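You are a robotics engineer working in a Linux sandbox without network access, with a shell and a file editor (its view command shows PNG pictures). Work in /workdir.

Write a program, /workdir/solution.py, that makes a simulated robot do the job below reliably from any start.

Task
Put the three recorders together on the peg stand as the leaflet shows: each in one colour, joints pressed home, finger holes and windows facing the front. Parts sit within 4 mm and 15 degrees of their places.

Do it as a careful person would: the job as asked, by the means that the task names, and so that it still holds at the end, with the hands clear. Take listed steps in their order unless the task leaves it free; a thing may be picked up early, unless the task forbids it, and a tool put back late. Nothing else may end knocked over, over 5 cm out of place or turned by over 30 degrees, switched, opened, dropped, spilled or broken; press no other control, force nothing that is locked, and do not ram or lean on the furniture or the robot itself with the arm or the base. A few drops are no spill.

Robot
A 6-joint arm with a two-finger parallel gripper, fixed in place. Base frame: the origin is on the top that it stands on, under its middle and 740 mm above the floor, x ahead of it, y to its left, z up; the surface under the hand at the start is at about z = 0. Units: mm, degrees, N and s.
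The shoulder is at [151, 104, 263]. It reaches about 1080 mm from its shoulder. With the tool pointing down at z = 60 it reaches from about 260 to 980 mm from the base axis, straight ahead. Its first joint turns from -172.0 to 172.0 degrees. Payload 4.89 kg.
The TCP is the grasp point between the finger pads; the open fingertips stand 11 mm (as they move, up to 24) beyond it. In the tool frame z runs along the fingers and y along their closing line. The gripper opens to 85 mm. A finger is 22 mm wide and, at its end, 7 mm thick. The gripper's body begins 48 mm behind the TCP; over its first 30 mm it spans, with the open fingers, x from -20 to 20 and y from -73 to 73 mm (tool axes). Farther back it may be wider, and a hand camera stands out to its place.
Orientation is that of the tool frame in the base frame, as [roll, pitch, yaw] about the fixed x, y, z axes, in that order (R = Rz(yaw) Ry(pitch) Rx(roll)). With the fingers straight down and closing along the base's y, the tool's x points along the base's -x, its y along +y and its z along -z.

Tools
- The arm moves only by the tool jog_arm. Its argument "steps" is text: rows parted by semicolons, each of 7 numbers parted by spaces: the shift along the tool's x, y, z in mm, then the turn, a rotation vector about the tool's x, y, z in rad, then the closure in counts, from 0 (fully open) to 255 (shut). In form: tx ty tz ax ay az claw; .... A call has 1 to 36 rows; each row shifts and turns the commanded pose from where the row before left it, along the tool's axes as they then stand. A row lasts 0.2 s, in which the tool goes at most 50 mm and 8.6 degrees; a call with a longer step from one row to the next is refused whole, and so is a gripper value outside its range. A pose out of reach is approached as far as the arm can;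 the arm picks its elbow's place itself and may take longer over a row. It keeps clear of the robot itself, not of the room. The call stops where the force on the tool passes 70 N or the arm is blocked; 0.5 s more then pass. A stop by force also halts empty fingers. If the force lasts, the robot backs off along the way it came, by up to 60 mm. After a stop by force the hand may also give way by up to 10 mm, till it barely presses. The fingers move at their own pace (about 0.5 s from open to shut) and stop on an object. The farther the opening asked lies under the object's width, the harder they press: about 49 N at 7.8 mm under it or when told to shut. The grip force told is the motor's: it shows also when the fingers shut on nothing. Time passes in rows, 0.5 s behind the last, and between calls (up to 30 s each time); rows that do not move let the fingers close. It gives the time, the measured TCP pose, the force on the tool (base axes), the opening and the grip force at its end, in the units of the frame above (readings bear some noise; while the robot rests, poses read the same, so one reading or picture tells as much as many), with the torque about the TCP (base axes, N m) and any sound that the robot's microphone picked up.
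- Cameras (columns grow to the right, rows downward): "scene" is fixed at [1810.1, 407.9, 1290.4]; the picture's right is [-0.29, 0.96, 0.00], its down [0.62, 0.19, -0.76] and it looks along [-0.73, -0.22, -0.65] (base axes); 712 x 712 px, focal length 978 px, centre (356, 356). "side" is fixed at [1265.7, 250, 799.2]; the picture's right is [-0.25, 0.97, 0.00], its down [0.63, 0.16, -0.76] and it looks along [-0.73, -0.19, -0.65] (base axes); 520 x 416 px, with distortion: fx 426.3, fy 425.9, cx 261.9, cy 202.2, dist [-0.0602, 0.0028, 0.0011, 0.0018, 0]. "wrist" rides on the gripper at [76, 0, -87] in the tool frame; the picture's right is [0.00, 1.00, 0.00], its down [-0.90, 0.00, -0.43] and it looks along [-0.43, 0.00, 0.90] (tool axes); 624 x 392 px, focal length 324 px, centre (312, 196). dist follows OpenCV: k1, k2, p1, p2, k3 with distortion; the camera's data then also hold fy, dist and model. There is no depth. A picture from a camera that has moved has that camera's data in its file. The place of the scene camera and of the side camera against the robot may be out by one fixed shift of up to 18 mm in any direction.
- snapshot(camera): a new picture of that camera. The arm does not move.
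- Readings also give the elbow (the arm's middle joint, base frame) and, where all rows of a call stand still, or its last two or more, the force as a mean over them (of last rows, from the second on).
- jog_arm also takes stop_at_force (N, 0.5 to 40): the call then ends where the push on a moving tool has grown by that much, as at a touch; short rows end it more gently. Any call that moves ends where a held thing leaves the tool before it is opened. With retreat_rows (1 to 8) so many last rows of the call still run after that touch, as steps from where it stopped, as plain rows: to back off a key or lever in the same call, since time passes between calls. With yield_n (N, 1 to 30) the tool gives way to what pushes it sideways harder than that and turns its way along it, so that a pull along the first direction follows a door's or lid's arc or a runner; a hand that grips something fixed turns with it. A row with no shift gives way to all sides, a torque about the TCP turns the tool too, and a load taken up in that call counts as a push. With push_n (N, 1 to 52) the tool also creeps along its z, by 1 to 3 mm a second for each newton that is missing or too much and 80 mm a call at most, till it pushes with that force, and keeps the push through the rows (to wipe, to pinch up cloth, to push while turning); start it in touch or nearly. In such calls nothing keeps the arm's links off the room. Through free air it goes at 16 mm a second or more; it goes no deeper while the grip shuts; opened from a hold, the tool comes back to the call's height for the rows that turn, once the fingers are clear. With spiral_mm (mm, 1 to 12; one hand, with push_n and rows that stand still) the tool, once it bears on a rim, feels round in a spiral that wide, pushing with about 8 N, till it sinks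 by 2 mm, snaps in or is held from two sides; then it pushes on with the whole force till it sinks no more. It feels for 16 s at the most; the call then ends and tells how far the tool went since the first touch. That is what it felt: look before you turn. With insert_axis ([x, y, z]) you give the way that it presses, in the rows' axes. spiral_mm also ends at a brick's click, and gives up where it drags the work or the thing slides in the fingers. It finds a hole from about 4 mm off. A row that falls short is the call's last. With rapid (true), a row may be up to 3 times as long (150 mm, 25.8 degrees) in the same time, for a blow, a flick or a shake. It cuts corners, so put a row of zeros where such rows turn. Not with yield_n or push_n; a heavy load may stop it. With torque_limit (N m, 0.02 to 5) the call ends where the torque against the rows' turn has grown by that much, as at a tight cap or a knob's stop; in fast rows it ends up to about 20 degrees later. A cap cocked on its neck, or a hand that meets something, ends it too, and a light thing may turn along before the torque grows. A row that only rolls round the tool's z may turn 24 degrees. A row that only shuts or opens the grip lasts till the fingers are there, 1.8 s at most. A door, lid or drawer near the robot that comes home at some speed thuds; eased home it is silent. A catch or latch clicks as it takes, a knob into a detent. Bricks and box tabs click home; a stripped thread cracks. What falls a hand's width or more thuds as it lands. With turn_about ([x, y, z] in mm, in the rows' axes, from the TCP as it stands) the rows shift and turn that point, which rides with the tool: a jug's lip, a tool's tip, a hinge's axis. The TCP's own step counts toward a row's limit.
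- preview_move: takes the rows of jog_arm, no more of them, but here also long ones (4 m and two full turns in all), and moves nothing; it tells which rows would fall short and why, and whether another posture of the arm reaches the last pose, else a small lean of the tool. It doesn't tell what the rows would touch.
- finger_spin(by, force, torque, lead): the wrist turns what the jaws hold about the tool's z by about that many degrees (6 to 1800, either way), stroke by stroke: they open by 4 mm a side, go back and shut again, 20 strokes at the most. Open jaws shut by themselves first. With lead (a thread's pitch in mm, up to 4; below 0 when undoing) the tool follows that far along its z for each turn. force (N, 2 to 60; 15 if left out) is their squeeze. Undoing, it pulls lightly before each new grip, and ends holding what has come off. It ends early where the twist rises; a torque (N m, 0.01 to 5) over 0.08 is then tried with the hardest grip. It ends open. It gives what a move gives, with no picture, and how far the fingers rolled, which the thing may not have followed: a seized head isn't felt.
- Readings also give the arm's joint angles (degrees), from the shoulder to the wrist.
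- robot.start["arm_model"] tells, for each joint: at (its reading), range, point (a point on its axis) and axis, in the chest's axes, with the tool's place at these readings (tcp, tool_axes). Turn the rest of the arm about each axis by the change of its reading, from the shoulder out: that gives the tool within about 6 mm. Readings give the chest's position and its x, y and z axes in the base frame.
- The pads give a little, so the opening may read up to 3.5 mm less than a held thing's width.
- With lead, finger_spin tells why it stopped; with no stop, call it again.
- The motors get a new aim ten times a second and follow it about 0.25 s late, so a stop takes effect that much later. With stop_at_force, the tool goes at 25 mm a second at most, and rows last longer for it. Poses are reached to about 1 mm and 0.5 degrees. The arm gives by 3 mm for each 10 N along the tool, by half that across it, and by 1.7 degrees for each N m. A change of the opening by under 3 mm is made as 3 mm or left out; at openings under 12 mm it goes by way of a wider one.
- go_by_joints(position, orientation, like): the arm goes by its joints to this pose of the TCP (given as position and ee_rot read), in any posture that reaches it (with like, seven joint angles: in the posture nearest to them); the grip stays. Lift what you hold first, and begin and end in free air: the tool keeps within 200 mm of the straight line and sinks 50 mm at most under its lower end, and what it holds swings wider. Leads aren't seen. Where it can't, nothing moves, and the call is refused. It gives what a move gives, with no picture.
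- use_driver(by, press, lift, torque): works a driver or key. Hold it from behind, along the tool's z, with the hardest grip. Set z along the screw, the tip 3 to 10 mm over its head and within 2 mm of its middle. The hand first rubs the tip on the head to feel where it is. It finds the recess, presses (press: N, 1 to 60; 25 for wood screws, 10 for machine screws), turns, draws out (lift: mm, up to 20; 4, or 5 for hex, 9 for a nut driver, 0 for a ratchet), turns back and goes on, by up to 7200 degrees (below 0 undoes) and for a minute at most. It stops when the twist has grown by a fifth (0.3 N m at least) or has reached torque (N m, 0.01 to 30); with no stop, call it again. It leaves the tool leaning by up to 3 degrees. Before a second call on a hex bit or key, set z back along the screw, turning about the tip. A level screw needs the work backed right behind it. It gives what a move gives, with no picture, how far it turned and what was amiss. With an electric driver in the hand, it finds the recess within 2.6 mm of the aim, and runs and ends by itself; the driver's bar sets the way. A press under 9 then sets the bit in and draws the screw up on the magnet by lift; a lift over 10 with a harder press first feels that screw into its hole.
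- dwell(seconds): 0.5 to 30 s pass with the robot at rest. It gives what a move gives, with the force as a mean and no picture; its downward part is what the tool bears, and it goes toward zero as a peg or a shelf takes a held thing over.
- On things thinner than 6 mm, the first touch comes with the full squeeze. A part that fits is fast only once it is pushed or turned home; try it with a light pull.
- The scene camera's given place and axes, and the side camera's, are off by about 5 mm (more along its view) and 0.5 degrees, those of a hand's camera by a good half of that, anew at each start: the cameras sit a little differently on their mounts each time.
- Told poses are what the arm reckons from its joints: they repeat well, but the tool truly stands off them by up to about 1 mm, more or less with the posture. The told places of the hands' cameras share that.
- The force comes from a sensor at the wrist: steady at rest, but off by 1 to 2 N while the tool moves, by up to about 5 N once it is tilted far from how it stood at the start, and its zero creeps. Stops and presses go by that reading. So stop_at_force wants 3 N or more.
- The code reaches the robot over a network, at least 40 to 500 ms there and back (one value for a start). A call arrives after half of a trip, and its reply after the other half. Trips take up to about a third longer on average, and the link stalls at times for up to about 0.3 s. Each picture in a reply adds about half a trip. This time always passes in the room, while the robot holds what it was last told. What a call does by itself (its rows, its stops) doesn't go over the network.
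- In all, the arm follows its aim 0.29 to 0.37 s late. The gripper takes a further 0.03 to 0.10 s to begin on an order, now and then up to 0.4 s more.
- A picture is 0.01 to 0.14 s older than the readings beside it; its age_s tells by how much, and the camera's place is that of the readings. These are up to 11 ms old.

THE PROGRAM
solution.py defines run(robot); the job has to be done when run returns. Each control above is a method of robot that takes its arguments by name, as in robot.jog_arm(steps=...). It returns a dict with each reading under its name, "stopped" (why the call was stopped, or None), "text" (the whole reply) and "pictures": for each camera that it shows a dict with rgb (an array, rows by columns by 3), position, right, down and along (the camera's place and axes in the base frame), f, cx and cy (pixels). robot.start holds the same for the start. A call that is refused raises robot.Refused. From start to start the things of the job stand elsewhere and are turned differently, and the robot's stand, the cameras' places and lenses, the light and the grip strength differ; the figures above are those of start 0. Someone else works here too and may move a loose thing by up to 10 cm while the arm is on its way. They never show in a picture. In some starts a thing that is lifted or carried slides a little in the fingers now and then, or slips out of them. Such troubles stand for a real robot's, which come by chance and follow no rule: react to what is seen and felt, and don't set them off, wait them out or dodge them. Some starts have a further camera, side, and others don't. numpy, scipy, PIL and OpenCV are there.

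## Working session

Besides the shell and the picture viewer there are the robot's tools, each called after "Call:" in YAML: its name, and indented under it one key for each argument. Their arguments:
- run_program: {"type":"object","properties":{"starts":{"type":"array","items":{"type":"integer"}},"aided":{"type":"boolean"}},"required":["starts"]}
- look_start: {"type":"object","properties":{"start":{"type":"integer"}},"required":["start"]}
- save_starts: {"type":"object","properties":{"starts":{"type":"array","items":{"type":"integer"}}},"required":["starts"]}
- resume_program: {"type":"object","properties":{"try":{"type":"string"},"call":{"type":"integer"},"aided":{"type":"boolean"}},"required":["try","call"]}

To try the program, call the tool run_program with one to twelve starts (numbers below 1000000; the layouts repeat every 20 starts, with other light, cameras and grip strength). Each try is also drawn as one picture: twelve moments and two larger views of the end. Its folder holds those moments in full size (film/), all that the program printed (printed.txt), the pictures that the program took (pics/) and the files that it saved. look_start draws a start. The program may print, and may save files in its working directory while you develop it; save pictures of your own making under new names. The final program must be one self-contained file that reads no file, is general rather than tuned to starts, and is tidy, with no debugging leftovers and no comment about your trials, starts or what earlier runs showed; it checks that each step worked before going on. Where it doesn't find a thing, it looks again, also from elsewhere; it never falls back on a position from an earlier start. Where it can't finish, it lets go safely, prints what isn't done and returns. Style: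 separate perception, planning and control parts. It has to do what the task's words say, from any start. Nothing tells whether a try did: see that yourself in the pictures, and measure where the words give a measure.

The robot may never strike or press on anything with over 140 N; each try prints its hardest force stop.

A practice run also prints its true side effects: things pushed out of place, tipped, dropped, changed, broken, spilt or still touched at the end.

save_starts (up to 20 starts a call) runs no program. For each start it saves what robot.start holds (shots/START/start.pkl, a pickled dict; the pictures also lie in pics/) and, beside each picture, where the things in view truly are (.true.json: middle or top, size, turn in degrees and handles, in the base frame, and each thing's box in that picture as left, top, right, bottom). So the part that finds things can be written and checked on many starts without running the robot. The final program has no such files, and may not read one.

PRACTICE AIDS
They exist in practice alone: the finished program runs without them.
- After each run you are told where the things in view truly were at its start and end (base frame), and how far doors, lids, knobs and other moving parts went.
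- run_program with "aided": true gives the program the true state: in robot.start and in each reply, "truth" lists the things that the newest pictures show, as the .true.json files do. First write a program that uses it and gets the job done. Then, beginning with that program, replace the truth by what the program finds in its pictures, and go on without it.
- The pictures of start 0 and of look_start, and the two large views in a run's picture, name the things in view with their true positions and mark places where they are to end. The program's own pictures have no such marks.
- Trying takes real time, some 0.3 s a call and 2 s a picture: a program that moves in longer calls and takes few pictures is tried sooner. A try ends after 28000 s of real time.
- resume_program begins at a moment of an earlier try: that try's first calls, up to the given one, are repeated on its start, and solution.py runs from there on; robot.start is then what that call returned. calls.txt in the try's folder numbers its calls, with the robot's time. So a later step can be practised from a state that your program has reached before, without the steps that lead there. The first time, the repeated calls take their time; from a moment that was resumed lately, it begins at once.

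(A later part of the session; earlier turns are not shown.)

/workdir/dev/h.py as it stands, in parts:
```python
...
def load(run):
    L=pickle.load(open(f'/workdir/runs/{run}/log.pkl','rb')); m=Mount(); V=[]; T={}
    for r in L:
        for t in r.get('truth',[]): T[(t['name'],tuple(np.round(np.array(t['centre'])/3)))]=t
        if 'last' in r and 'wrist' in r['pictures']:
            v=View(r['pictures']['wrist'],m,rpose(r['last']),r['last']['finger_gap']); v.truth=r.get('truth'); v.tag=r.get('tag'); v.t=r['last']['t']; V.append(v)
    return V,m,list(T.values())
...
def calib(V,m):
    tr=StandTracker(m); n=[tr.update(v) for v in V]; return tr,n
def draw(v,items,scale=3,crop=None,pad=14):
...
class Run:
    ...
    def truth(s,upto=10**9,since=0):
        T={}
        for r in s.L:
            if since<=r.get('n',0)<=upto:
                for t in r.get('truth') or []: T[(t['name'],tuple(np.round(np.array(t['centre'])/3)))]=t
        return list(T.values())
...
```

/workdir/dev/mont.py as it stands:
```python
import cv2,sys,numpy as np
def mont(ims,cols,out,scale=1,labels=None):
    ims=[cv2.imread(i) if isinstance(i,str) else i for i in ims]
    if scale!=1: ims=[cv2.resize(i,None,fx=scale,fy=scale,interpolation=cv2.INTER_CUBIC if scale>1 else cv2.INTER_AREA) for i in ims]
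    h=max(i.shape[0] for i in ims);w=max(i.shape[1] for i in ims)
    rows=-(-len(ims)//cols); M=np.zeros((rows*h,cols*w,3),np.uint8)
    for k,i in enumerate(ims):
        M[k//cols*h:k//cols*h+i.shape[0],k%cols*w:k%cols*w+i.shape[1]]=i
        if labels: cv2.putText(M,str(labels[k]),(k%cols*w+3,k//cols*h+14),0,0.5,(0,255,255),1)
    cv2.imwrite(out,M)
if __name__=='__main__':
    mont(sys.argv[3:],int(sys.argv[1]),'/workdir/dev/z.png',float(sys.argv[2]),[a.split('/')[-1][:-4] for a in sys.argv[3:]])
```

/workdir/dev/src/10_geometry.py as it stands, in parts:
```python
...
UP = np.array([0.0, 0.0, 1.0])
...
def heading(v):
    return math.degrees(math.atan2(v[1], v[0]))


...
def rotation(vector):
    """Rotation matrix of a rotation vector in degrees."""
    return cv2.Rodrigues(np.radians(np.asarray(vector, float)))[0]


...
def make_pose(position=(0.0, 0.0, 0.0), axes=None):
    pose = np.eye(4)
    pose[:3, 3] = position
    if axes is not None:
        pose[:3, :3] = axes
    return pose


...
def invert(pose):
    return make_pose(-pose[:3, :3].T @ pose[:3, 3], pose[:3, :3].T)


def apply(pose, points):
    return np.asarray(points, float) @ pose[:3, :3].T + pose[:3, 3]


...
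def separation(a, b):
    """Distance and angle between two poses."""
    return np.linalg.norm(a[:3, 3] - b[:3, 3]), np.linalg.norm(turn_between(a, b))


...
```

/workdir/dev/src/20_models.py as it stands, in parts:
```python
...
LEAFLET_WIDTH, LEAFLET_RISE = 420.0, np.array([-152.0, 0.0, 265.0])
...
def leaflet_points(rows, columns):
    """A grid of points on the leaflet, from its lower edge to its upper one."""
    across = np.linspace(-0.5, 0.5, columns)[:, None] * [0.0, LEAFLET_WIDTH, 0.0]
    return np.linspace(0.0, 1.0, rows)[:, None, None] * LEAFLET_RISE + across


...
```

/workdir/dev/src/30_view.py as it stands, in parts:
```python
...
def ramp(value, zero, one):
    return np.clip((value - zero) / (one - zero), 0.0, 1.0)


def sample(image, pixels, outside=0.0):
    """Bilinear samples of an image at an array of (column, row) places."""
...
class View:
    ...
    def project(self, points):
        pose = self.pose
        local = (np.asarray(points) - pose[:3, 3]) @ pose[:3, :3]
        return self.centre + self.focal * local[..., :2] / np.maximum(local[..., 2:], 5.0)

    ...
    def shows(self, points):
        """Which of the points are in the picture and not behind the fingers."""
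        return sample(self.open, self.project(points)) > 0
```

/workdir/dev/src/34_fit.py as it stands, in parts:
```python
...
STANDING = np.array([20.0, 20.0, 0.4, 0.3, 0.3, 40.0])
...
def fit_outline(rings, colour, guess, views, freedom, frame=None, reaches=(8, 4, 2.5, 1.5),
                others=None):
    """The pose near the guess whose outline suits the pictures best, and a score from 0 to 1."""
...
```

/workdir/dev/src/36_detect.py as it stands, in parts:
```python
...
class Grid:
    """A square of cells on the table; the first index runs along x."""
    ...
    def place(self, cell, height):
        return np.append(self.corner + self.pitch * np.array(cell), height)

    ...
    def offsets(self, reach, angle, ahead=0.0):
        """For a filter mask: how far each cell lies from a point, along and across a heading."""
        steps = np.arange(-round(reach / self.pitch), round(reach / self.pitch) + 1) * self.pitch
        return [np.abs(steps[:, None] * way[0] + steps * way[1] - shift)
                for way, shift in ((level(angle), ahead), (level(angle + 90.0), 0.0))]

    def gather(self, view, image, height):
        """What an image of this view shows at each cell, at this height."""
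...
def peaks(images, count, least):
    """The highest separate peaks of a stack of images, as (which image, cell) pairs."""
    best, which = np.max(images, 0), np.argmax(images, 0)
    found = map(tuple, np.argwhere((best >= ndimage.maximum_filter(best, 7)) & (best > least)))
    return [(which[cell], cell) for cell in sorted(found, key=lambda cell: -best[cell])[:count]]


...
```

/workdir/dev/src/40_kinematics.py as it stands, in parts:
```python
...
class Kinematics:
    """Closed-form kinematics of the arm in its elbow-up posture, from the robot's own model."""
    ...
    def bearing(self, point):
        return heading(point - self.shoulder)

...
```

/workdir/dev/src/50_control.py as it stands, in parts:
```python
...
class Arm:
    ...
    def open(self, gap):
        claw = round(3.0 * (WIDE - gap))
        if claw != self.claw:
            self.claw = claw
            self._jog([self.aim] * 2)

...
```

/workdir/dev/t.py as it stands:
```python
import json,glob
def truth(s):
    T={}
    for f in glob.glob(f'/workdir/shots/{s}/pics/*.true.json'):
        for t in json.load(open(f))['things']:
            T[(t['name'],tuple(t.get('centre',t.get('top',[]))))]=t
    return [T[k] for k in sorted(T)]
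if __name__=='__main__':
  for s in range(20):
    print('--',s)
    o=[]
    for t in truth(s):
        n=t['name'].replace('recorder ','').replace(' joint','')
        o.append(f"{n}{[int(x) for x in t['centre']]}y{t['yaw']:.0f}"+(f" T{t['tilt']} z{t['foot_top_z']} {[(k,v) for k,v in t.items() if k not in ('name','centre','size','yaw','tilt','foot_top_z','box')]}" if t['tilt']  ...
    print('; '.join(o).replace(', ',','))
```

View /workdir/dev/o.png

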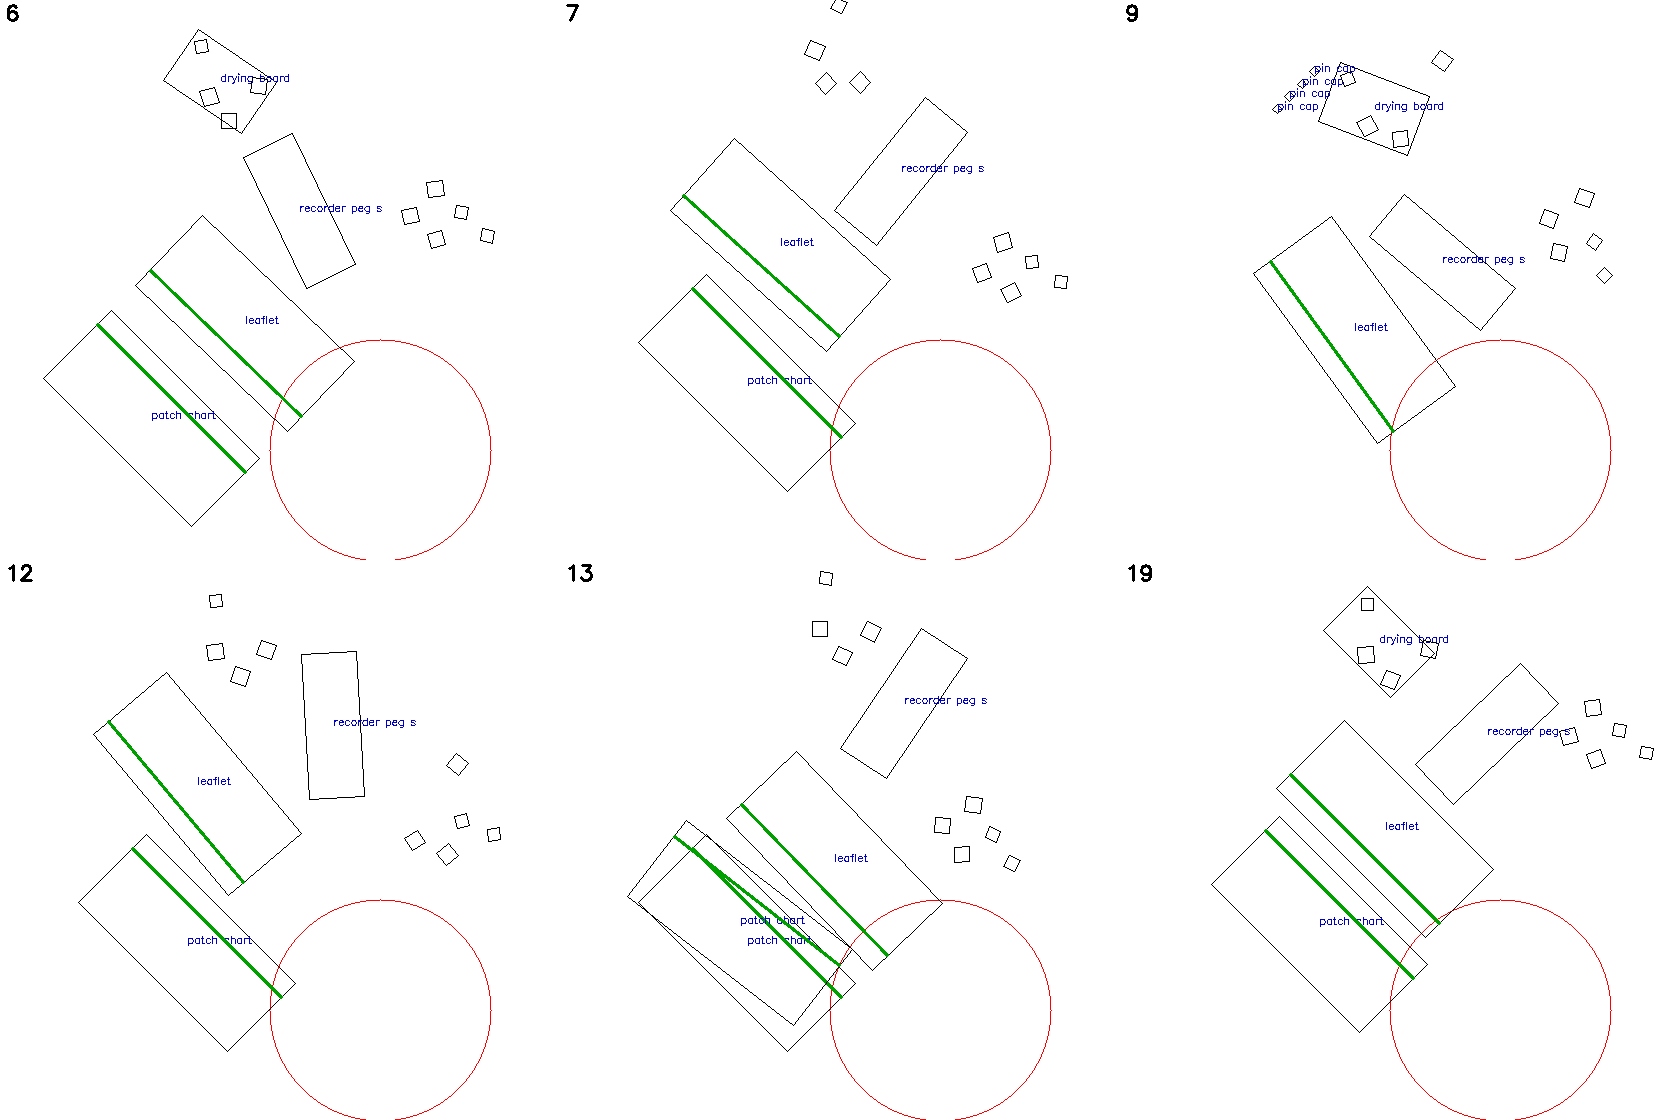

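```bash
cd /workdir/dev && export OMP_NUM_THREADS=1 OPENBLAS_NUM_THREADS=1 && cat > c3.py <<'E'
from h import *
from t import truth
ims=[]
for s,k in ((19,(0,1,3)),(7,(0,2,3)),(13,(0,2,7)),(6,(0,1,3))):
    V,m,T=load(f'019_start{s}'); calib(V[:8],m)
    cards=[]
    for t in truth(s%20):
        if t['name'] in('leaflet','patch chart'):
            cards.append(make_pose([*t['centre'][:2],t['size'][2]-265],rotation((t['yaw']-90)*UP))@make_pose([96.5,0,0]))
    for i in k:
        v=V[i]; ims.append(cv2.resize(draw(v,[(leaflet_points(2,2),p) for p in cards],2),None,fx=.35,fy=.35,interpolation=cv2.INTER_AREA))
    ims.append(cv2.resize(cv2.cvtColor((V[k[-1]].tint['paper']*255).astype(np.uint8),cv2.COLOR_GRAY2BGR),None,fx=.7,fy=.7))
mont(ims,4,'/workdir/dev/o.png')
E
python3 c3.py
```

```text
(no output)
```

View /workdir/dev/o.png

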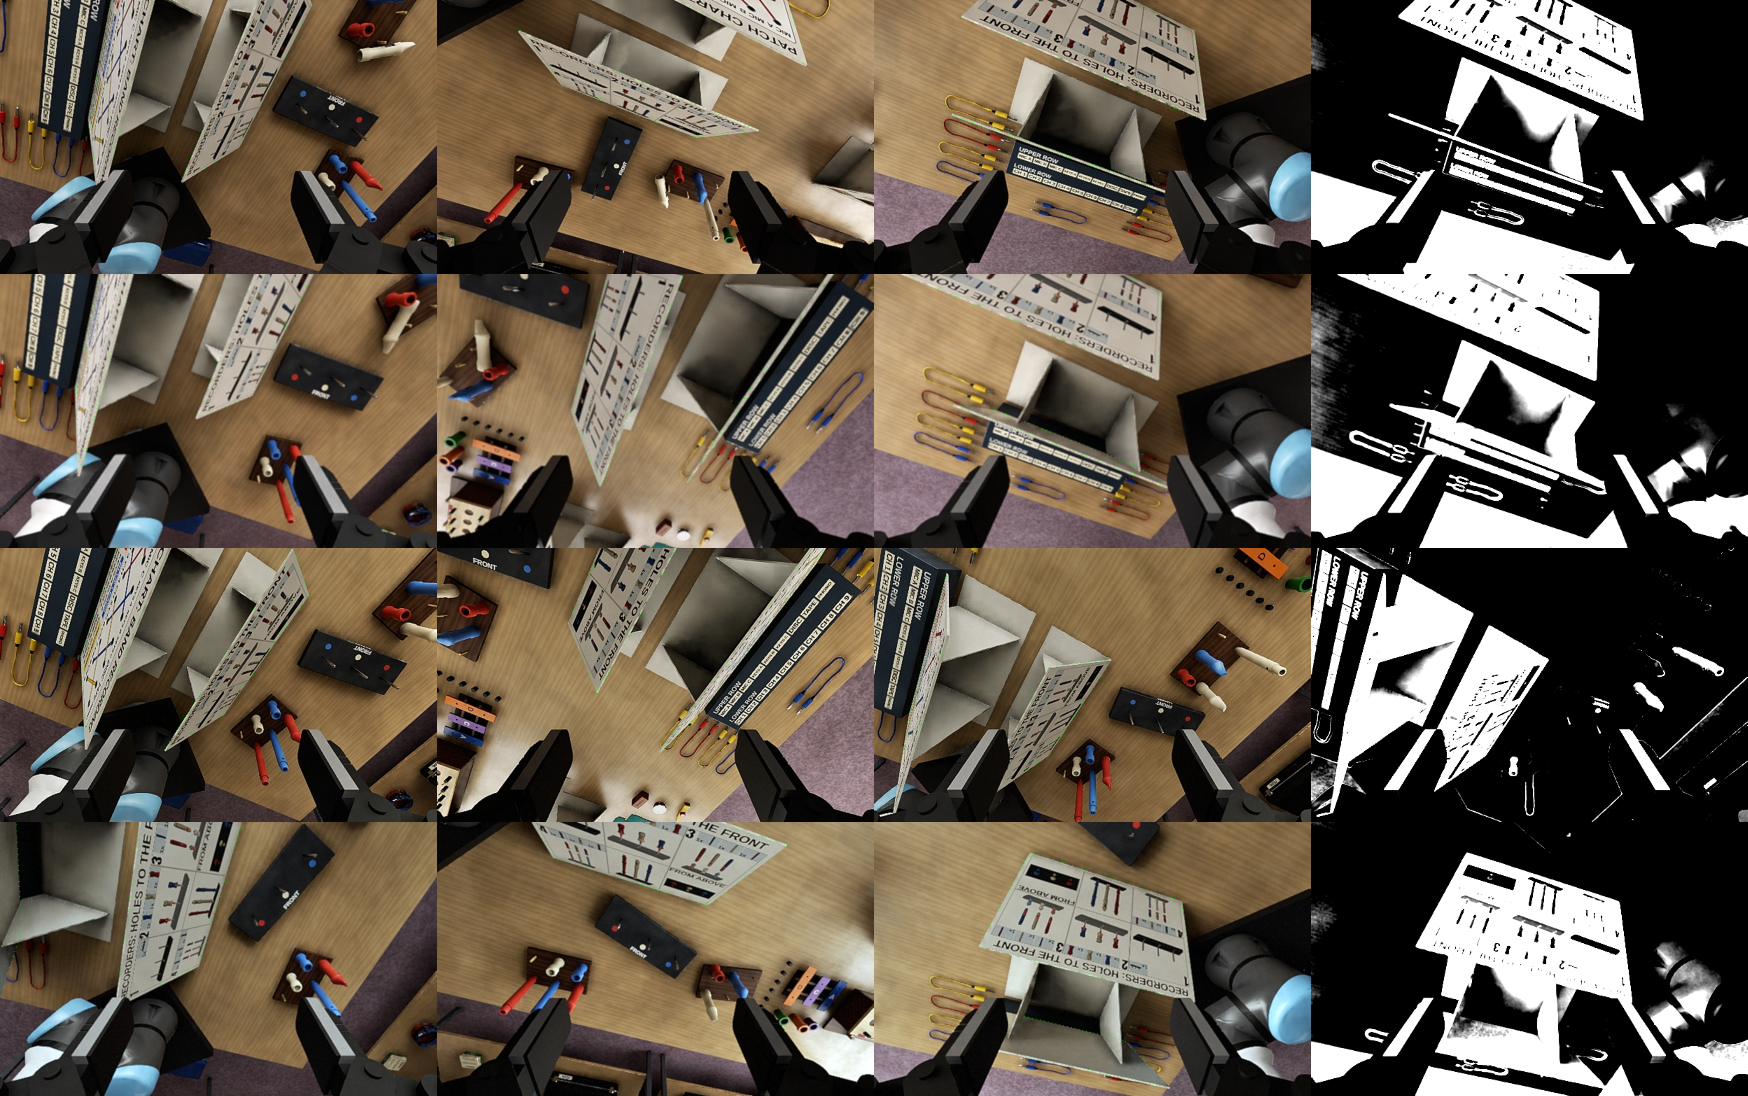

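```bash
cd /workdir/dev && export OMP_NUM_THREADS=1 OPENBLAS_NUM_THREADS=1 && cat > c4.py <<'E'
from h import *
from t import truth
CARD_WIDTH,CARD_RISE=LEAFLET_WIDTH,LEAFLET_RISE
CARD_LIFTS=(0.0,76.0)
card_points=leaflet_points
def propose_cards(views, grid):
    """Rough poses of cards, from level edges at the height of a card's upper one."""
    angles = np.arange(0.0, 180.0, 2.0)
    for lift in CARD_LIFTS:
        top = lift + CARD_RISE[2]
        grain, shown = 0.0, 0.7
        for view in views:
            shade = np.sqrt(view.rgb[..., 2].astype(np.float32))
            seen = grid.gather(view, np.dstack([cv2.GaussianBlur(shade, (0, 0), 1.5), view.open,
                                                cv2.blur(view.tint["paper"], (7, 7))]), top)
            slope = ndimage.sobel(seen[..., 0], 0) + 1j * ndimage.sobel(seen[..., 0], 1)
            clear = ndimage.minimum_filter(seen[..., 1], 3)
            grain = grain + clear * ramp(seen[..., 2], 0.0, 0.3) * slope ** 2 / (np.abs(slope) ** 2 + 6.0)
            shown = shown + clear
        fits = []
        for angle in angles:
            along, across = grid.offsets(250.0, angle)
            edge = ramp(along, grid.pitch, 0.0) * (across < CARD_WIDTH / 2)
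            beyond = ramp(along, grid.pitch, 0.0) * (np.abs(across - CARD_WIDTH / 2-20)<20)
            fits.append(cv2.filter2D(np.real(grain * np.exp(-2j * math.radians(angle))) / shown, -1,
                                     (edge-beyond) / edge.sum()))
        for which, cell in peaks(fits, 8, 0.12):
            for facing in (angles[which], angles[which] + 180.0):
                yield make_pose(grid.place(cell, top), rotation(facing * UP)) @ make_pose(-CARD_RISE), fits[which][cell]
def paper(p,V):
    pts=apply(p,card_points(9,9)[1:-1,1:-1].reshape(-1,3))
    return sum((sample(v.tint['paper'],v.project(pts))*v.shows(pts)).sum() for v in V)/(1+sum(v.shows(pts).sum() for v in V))
def tcards(s):
    return [(t['name'],make_pose([*t['centre'][:2],t['size'][2]-265],rotation((t['yaw']-90)*UP))@make_pose([96.5,0,0])) for t in truth(s%20) if t['name'] in('leaflet','patch chart')]
if __name__=='__main__':
  for s in (19,39,7,12,13,6,10,3):
    V,m,T=load(f'019_start{s}'); V=V[:8]; calib(V,m); C=tcards(s); t0=time.time()
    P=list(propose_cards(V,Grid(np.array([300.,100,0]),600.,5.))); print('==',s,len(P),f'{time.time()-t0:.1f}s',[c[0] for c in C])
    for g,f in P:
        pa=paper(g,V)
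        if pa<0.4: continue
        p,sc=fit_outline(card_points(2,2),'paper',g,V,STANDING,reaches=(16,8,4,3))
        n,c=min(C,key=lambda c:separation(c[1],p)[0])
        if sc>0.3 or separation(c,p)[0]<30: print(f"  f{f:.2f} paper{pa:.2f}->{paper(p,V):.2f} s{sc:.2f}",p[:3,3].round(),round(heading(p[:3,0])),n,(invert(c)@p)[:3,3].round() if separation(c,p)[0]<60 else '')
    print(f'  {time.time()-t0:.1f}s')
E
python3 c4.py
```

```text
== 19 32 1.1s ['leaflet', 'patch chart']
  f0.58 paper0.90->0.85 s0.80 [490. 160.   0.] -45 leaflet [ 1. -1.  0.]
  f0.43 paper0.67->0.85 s0.54 [134. 459.   0.] 135 patch chart 
  f0.38 paper0.54->0.84 s0.45 [166. 490.   0.] 135 patch chart 
  f0.38 paper0.62->0.64 s0.42 [591. 261.  -0.] -45 leaflet 
  f0.50 paper0.82->0.85 s0.56 [213. 479.  76.] 135 patch chart 
  f0.37 paper0.52->0.63 s0.45 [300. 565.  76.] 134 patch chart 
  1.8s
== 39 32 1.2s ['leaflet', 'patch chart']
  f0.53 paper0.91->0.89 s0.80 [490. 162.   0.] -45 leaflet [-1. -0.  0.]
  f0.46 paper0.74->0.84 s0.44 [132. 463.   0.] 134 patch chart 
  f0.36 paper0.60->0.53 s0.40 [360.  31.  -0.] -45 leaflet 
  f0.35 paper0.68->0.67 s0.42 [591. 263.  -0.] -45 leaflet 
  f0.52 paper0.78->0.87 s0.55 [214. 483.  77.] 134 patch chart 
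  f0.51 paper0.95->0.95 s0.72 [163. 433.  77.] 134 patch chart [ 3. -3.  2.]
  f0.39 paper0.61->0.66 s0.45 [287. 555.  76.] 135 patch chart 
  f0.30 paper0.54->0.53 s0.32 [358. 624.  76.] 134 patch chart 
  2.2s
== 7 32 1.1s ['leaflet', 'patch chart']
  f0.64 paper0.93->0.94 s0.87 [542. 254.   0.] -42 leaflet [ 0. -0.  0.]
  f0.36 paper0.72->0.76 s0.37 [436. 135.   0.] -42 leaflet 
  f0.57 paper0.98->0.99 s0.66 [126. 456.  76.] 135 patch chart [ 1. -1.  1.]
  f0.44 paper0.79->0.87 s0.46 [194. 523.  76.] 135 patch chart 
  2.1s
== 12 32 1.1s ['leaflet', 'patch chart']
  f0.61 paper0.93->0.90 s0.81 [573. 292.   0.] -50 leaflet [-1. -0.  0.]
  f0.47 paper0.87->0.78 s0.53 [514. 242.   0.] -50 leaflet 
  f0.33 paper0.56->0.54 s0.40 [760. 446.   0.] -50 leaflet 
  f0.57 paper0.79->0.86 s0.42 [126. 459.  76.] 135 patch chart [ 3. -4.  1.]
  1.9s
== 13 32 0.9s ['leaflet', 'patch chart']
  f0.58 paper0.88->0.80 s0.74 [425. 140.   0.] -46 leaflet [ 1. -1.  0.]
  f0.48 paper0.44->0.87 s0.45 [ 99. 482.  -0.] 135 patch chart 
  f0.37 paper0.79->0.80 s0.44 [351.  67.   0.] -46 leaflet 
  f0.32 paper0.66->0.65 s0.36 [264. 319.  -0.] -45 patch chart 
  f0.30 paper0.62->0.65 s0.35 [275. 329.   0.] -45 patch chart 
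  f0.50 paper0.85->0.90 s0.56 [165. 495.  76.] 135 patch chart [  1. -56.   1.]
  f0.50 paper0.85->0.96 s0.79 [126. 455.  76.] 135 patch chart [ 0. -1.  1.]
  f0.35 paper0.54->0.60 s0.39 [245. 576.  76.] 135 patch chart 
  1.6s
== 6 32 0.9s ['leaflet', 'patch chart']
  f0.57 paper0.92->0.84 s0.81 [381. 204.   1.] -43 leaflet [-1. -0.  1.]
  f0.46 paper0.91->0.89 s0.31 [ -9. 584.   0.] 133 patch chart 
  f0.32 paper0.65->0.76 s0.42 [271.  87.   0.] -44 leaflet 
  f0.39 paper0.70->0.74 s0.52 [  2. 473.  76.] 135 patch chart 
  1.4s
== 10 32 1.1s ['leaflet', 'patch chart']
  f0.67 paper0.97->0.95 s0.78 [ 282. -387.    0.] 3 leaflet [ 0. -1.  0.]
  f0.64 paper0.84->0.84 s0.48 [ 287. -483.    0.] 3 leaflet 
  f0.60 paper0.92->0.91 s0.59 [ 278. -295.    0.] 3 leaflet 
  f0.53 paper0.69->0.89 s0.37 [-178. -489.   -0.] -180 patch chart 
  f0.65 paper0.76->0.95 s0.66 [-133. -489.   76.] 180 patch chart [ 1. -1.  1.]
  f0.56 paper0.72->0.87 s0.52 [-133. -417.   76.] -180 patch chart 
  f0.49 paper0.71->0.80 s0.45 [-133. -353.   76.] -180 patch chart 
  1.6s
== 3 32 0.9s []Traceback (most recent call last):
  File "/workdir/dev/c4.py", line 43, in <module>
    n,c=min(C,key=lambda c:separation(c[1],p)[0])
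        ~~~^^^^^^^^^^^^^^^^^^^^^^^^^^^^^^^^^^^^^^
ValueError: min() iterable argument is empty
```

```bash
cd /workdir/dev && export OMP_NUM_THREADS=1 OPENBLAS_NUM_THREADS=1 && cat > c5.py <<'E'
from c4 import *
def centre_card(guess, views):
    """The guess, slid along its edge to where the pictures show paper from end to end."""
    places = np.arange(-500.0, 500.1, 5.0)
    points = apply(guess, np.linspace(0.1, 0.97, 12)[:, None, None] * CARD_RISE + np.outer(places, (0, 1, 0)))
    paper = sum(sample(view.tint["paper"] * view.open, view.project(points)) for view in views)
    share = paper.sum(0) / (sum(view.shows(points) for view in views).sum(0) + 3.0)
    beyond = np.abs(places[:, None] - places) - CARD_WIDTH / 2
    merit = ((beyond < 0.0) - 2.5 * np.sign(beyond) * (np.abs(beyond) < 30.0)) @ share
    return guess @ make_pose([0.0, places[np.argmax(merit)], 0.0])
def find(V,centre,verbose=None):
    fits=[]
    for g,f in propose_cards(V,Grid(centre,600.,5.)):
        g=centre_card(g,V)
        if paper(g,V)<0.6: continue
        p,sc=fit_outline(card_points(2,2),'paper',g,V,STANDING,reaches=(16,8,4,3))
        fits.append((sc,f,paper(p,V),p))
    return sorted(fits,key=lambda f:-f[0])
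def show(fits,C):
    kept=[]
    for sc,f,pa,p in fits:
        n,c=min(C+[('none',make_pose([9e3,0,0]))],key=lambda c:separation(c[1],p)[0])
        dup=any(separation(p,k)[0]<8 for k in kept); kept.append(p)
        if not dup and(sc>0.33 or separation(c,p)[0]<30): print(f"  f{f:.2f} paper{pa:.2f} s{sc:.2f}",p[:3,3].round(),round(heading(p[:3,0])),*((n,(invert(c)@p)[:3,3].round()) if separation(c,p)[0]<60 else ''))
if __name__=='__main__':
  for s in (19,39,7,12,13,6,10,3):
    V,m,T=load(f'019_start{s}'); calib(V[:8],m); C=tcards(s)
    for W in (V[:8],V[8:]):
        if not W: continue
        t0=time.time(); fits=find(W,np.array([300.,100,0])); print('==',s,f'{time.time()-t0:.1f}s'); show(fits,C)
E
python3 c5.py
```

```text
== 19 1.8s
  f0.58 paper0.85 s0.80 [490. 160.   0.] -45 leaflet [ 1. -1.  0.]
  f0.37 paper0.93 s0.73 [163. 430.  76.] 135 patch chart [ 0. -1.  1.]
  f0.43 paper0.85 s0.54 [134. 459.   0.] 135
== 19 1.7s
  f0.57 paper0.87 s0.80 [498. 158.   0.] -43 leaflet [8. 3. 0.]
  f0.58 paper0.96 s0.67 [207. 434.  76.] 141 patch chart [-27. -35.   1.]
  f0.38 paper0.80 s0.43 [ 38. 436.   0.] 135
  f0.34 paper0.83 s0.36 [173. 461.   0.] 141
== 39 1.8s
  f0.35 paper0.89 s0.80 [490. 162.   0.] -45 leaflet [-1. -0.  0.]
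  f0.51 paper0.95 s0.73 [163. 433.  77.] 134 patch chart [ 3. -3.  2.]
  f0.46 paper0.84 s0.44 [132. 463.   0.] 134
== 39 1.8s
  f0.39 paper0.89 s0.81 [498. 160.   0.] -43 leaflet [6. 4. 0.]
  f0.57 paper0.96 s0.76 [206. 436.  77.] 141 patch chart [-26. -35.   2.]
  f0.45 paper0.86 s0.41 [172. 464.   0.] 141
== 7 1.8s
  f0.36 paper0.94 s0.87 [542. 254.   0.] -42 leaflet [ 0. -0.  0.]
  f0.44 paper0.99 s0.66 [126. 456.  76.] 135 patch chart [ 1. -1.  1.]
== 7 1.8s
  f0.39 paper0.94 s0.84 [542. 254.   0.] -42 leaflet [ 0. -0.  0.]
  f0.60 paper0.97 s0.78 [158. 460.  76.] 142 patch chart [-19. -28.   1.]
  f0.31 paper0.87 s0.35 [124. 488.   0.] 142
== 12 1.8s
  f0.61 paper0.90 s0.81 [573. 292.   0.] -50 leaflet [-1. -0.  0.]
  f0.57 paper0.86 s0.42 [126. 459.  76.] 135 patch chart [ 3. -4.  1.]
  f0.34 paper0.72 s0.13 [108. 471.  76.] 144 patch chart [24.  1.  1.]
== 12 1.8s
  f0.60 paper0.90 s0.80 [573. 292.   0.] -50 leaflet [-1. -0.  0.]
  f0.55 paper0.91 s0.58 [160. 460.  76.] 142 patch chart [-20. -29.   1.]
== 13 1.6s
  f0.50 paper0.96 s0.80 [126. 455.  76.] 135 patch chart [ 0. -1.  1.]
  f0.58 paper0.80 s0.73 [425. 140.   0.] -46 leaflet [ 1. -1.  0.]
  f0.30 paper0.64 s0.35 [270. 323.   0.] -45
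== 13 1.6s
  f0.53 paper0.95 s0.80 [159. 459.  76.] 142 patch chart [-20. -27.   1.]
  f0.47 paper0.86 s0.77 [454. 119.   0.] -38 leaflet [37.  5.  0.]
  f0.31 paper0.70 s0.37 [315. 344.   0.] -38
== 6 2.0s
  f0.32 paper0.84 s0.82 [381. 204.   1.] -43 leaflet [-1. -0.  1.]
  f0.39 paper0.82 s0.67 [ 56. 526.  76.] 135 patch chart [-0. -2.  1.]
== 6 2.1s
  f0.67 paper0.88 s0.85 [446. 224.   1.] -39
  f0.40 paper0.80 s0.62 [ 57. 526.  76.] 135 patch chart [-0. -2.  1.]
  f0.47 paper0.82 s0.33 [  0. 595.   0.] 133
== 10 1.7s
  f0.60 paper0.95 s0.78 [ 282. -387.    0.] 3 leaflet [ 1. -1.  0.]
  f0.49 paper0.95 s0.66 [-133. -489.   76.] 180 patch chart [ 1. -1.  1.]
  f0.53 paper0.89 s0.37 [-177. -491.    0.] -180
== 3 1.9s
  f0.42 paper0.88 s0.90 [469. 342.   0.] -38
  f0.58 paper0.89 s0.35 [234. 533.   0.] 142
```

```bash
cd /workdir/dev && export OMP_NUM_THREADS=1 OPENBLAS_NUM_THREADS=1 && cat > c6.py <<'E'
from c4 import *
def sg(K,q1,q2,P):
    x,y,z=((P-K.shoulder)@(rotation(q1*UP)@rotation([0,q2,0]))).T
    return np.minimum(np.max([abs(x)-60,abs(z)-60,abs(y-104)-104],0),np.where(z>0,np.hypot(x,y-138)-45,999)).min()
for s in range(20):
    st=pickle.load(open(f'/workdir/shots/{s}/start.pkl','rb')); K=Kinematics(st); T=truth(s)
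    sb=[round(K.bearing(np.array(t['centre']))) for t in T if 'stand' in t['name']]
    o=f"{s} q{np.round(st['joint angles'])[[0,1,3,4,5,6]]} z{st['position'][2]:.0f} sh{K.shoulder.round()} stand{sb}"
    for n,c in tcards(s):
        P=apply(c,card_points(30,42).reshape(-1,3)); qs=np.arange(-109,60,2)
        g=np.array([min(sg(K,q,q2,P) for q2 in range(-30,46,15)) for q in qs])
        o+=f" |{n[:5]} d{np.linalg.norm(c[:2,3]-st['position'][:2]):.0f}"+(f" {qs[g<4][[0,-1]]} {g.min():.0f} g0 {sg(K,*st['joint angles'][:2],P):.0f}" if g.min()<4 else '')
    print(o)
E
python3 c6.py; cat sub.py build.sh; sed -n 40,52p src/50_control.py
```

```text
0 q[-41.   5. 101. 106.  90. -41.] z335 sh[ 60.   0. 263.] stand[22]
1 q[-52. -18. 118. 100.  90. -52.] z356 sh[ 60.   0. 263.] stand[-49] |leafl d226
2 q[-70.  -3. 109. 106.  90. -70.] z336 sh[ 60.   0. 263.] stand[-50] |leafl d110
3 q[-13.  11.  91. 102.  90. -13.] z355 sh[ 60.  -0. 263.] stand[14]
4 q[-36.   3. 114. 116.  90. -36.] z272 sh[ 60.   0. 263.] stand[-41]
5 q[-17.   4. 100. 104.  90. -17.] z348 sh[ 60.   0. 263.] stand[21]
6 q[ 18.   1. 111. 112.  90.  18.] z299 sh[ 60.   0. 263.] stand[19] |leafl d108 [-59   7] -41 g0 52 |patch d483
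7 q[ 25.  19.  82. 100.  90.  25.] z353 sh[ 60.   0. 263.] stand[8] |leafl d133 |patch d445 [-23  39] -8 g0 20
8 q[ 22.   1. 106. 108.  90.  22.] z325 sh[ 60.  -0. 263.] stand[10] |leafl d87
9 q[ 29.  20.  80. 100.  90.  29.] z353 sh[ 60.   0. 263.] stand[17] |leafl d283 [-39  13] -15 g0 67
10 q[-96.  16.  85. 101.  90. -96.] z357 sh[ 60.   0. 263.] stand[-48] |leafl d266 |patch d293
11 q[-21. -10. 126. 116.  90. -21.] z265 sh[ 60.   0. 263.] stand[-6] |leafl d136 [-109  -75] -38 g0 45
12 q[ 19.  -7. 116. 109.  90.  19.] z314 sh[ 60.  -0. 263.] stand[9] |leafl d164 |patch d343 [-23  39] -8 g0 11
13 q[ 30.  20.  80. 100.  90.  30.] z353 sh[ 60.  -0. 263.] stand[7] |leafl d312 [-85 -11] -57 g0 77 |patch d418 [-23  39] -8 g0 32
14 q[-34.   5.  98. 103.  90. -34.] z358 sh[ 60.   0. 263.] stand[12]
15 q[-56.   0. 106. 106.  90. -56.] z339 sh[ 60.   0. 263.] stand[-44] |leafl d234
16 q[-99.  -3. 117. 114.  90. -98.] z285 sh[ 60.   0. 263.] stand[-50] |leafl d121 |patch d310
17 q[-20.   1. 117. 118.  90. -20.] z265 sh[ 60.   0. 263.] stand[20] |leafl d305
18 q[-43. -18. 119. 101.  90. -43.] z350 sh[ 60.   0. 263.] stand[31]
19 q[ 23.  18.  83. 101.  90.  23.] z353 sh[ 60.   0. 263.] stand[3] |leafl d218 [-83 -31] -8 g0 137 |patch d418 [-51  29] -22 g0 36
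def sub(f,a,b):
    import glob
    f=glob.glob(f'/workdir/dev/src/{f}*')[0] if f[0].isdigit() else f
    s=open(f).read(); assert s.count(a)==1,(f,a,s.count(a)); open(f,'w').write(s.replace(a,b))
#!/bin/bash
# usage: build.sh [tail.py]
cd /workdir; cat dev/src/*.py > solution.py; [ -n "$1" ] && cat $1 >> solution.py; python -c "import ast;ast.parse(open('/workdir/solution.py').read())"
        """Force and torque (N mm) on the tool, plus the sensor's drift."""
        return np.array([self.reading["force"], np.multiply(self.reading["ft_torque"], 1000.0)])

    def touch_point(self, unloaded, height):
        """Where at this height the push acts that has come on top of an unloaded wrench."""
        force, torque = self.wrench - unloaded
        under = (height - self.pose[2, 3]) * UP
        aside = np.cross(UP, torque - np.cross(under, force)) / max(force[2], 5.0)
        return self.pose[:3, 3] + under + aside

    @property
    def holding(self):
        return self.claw == 255 and self.gap > 10.0
```

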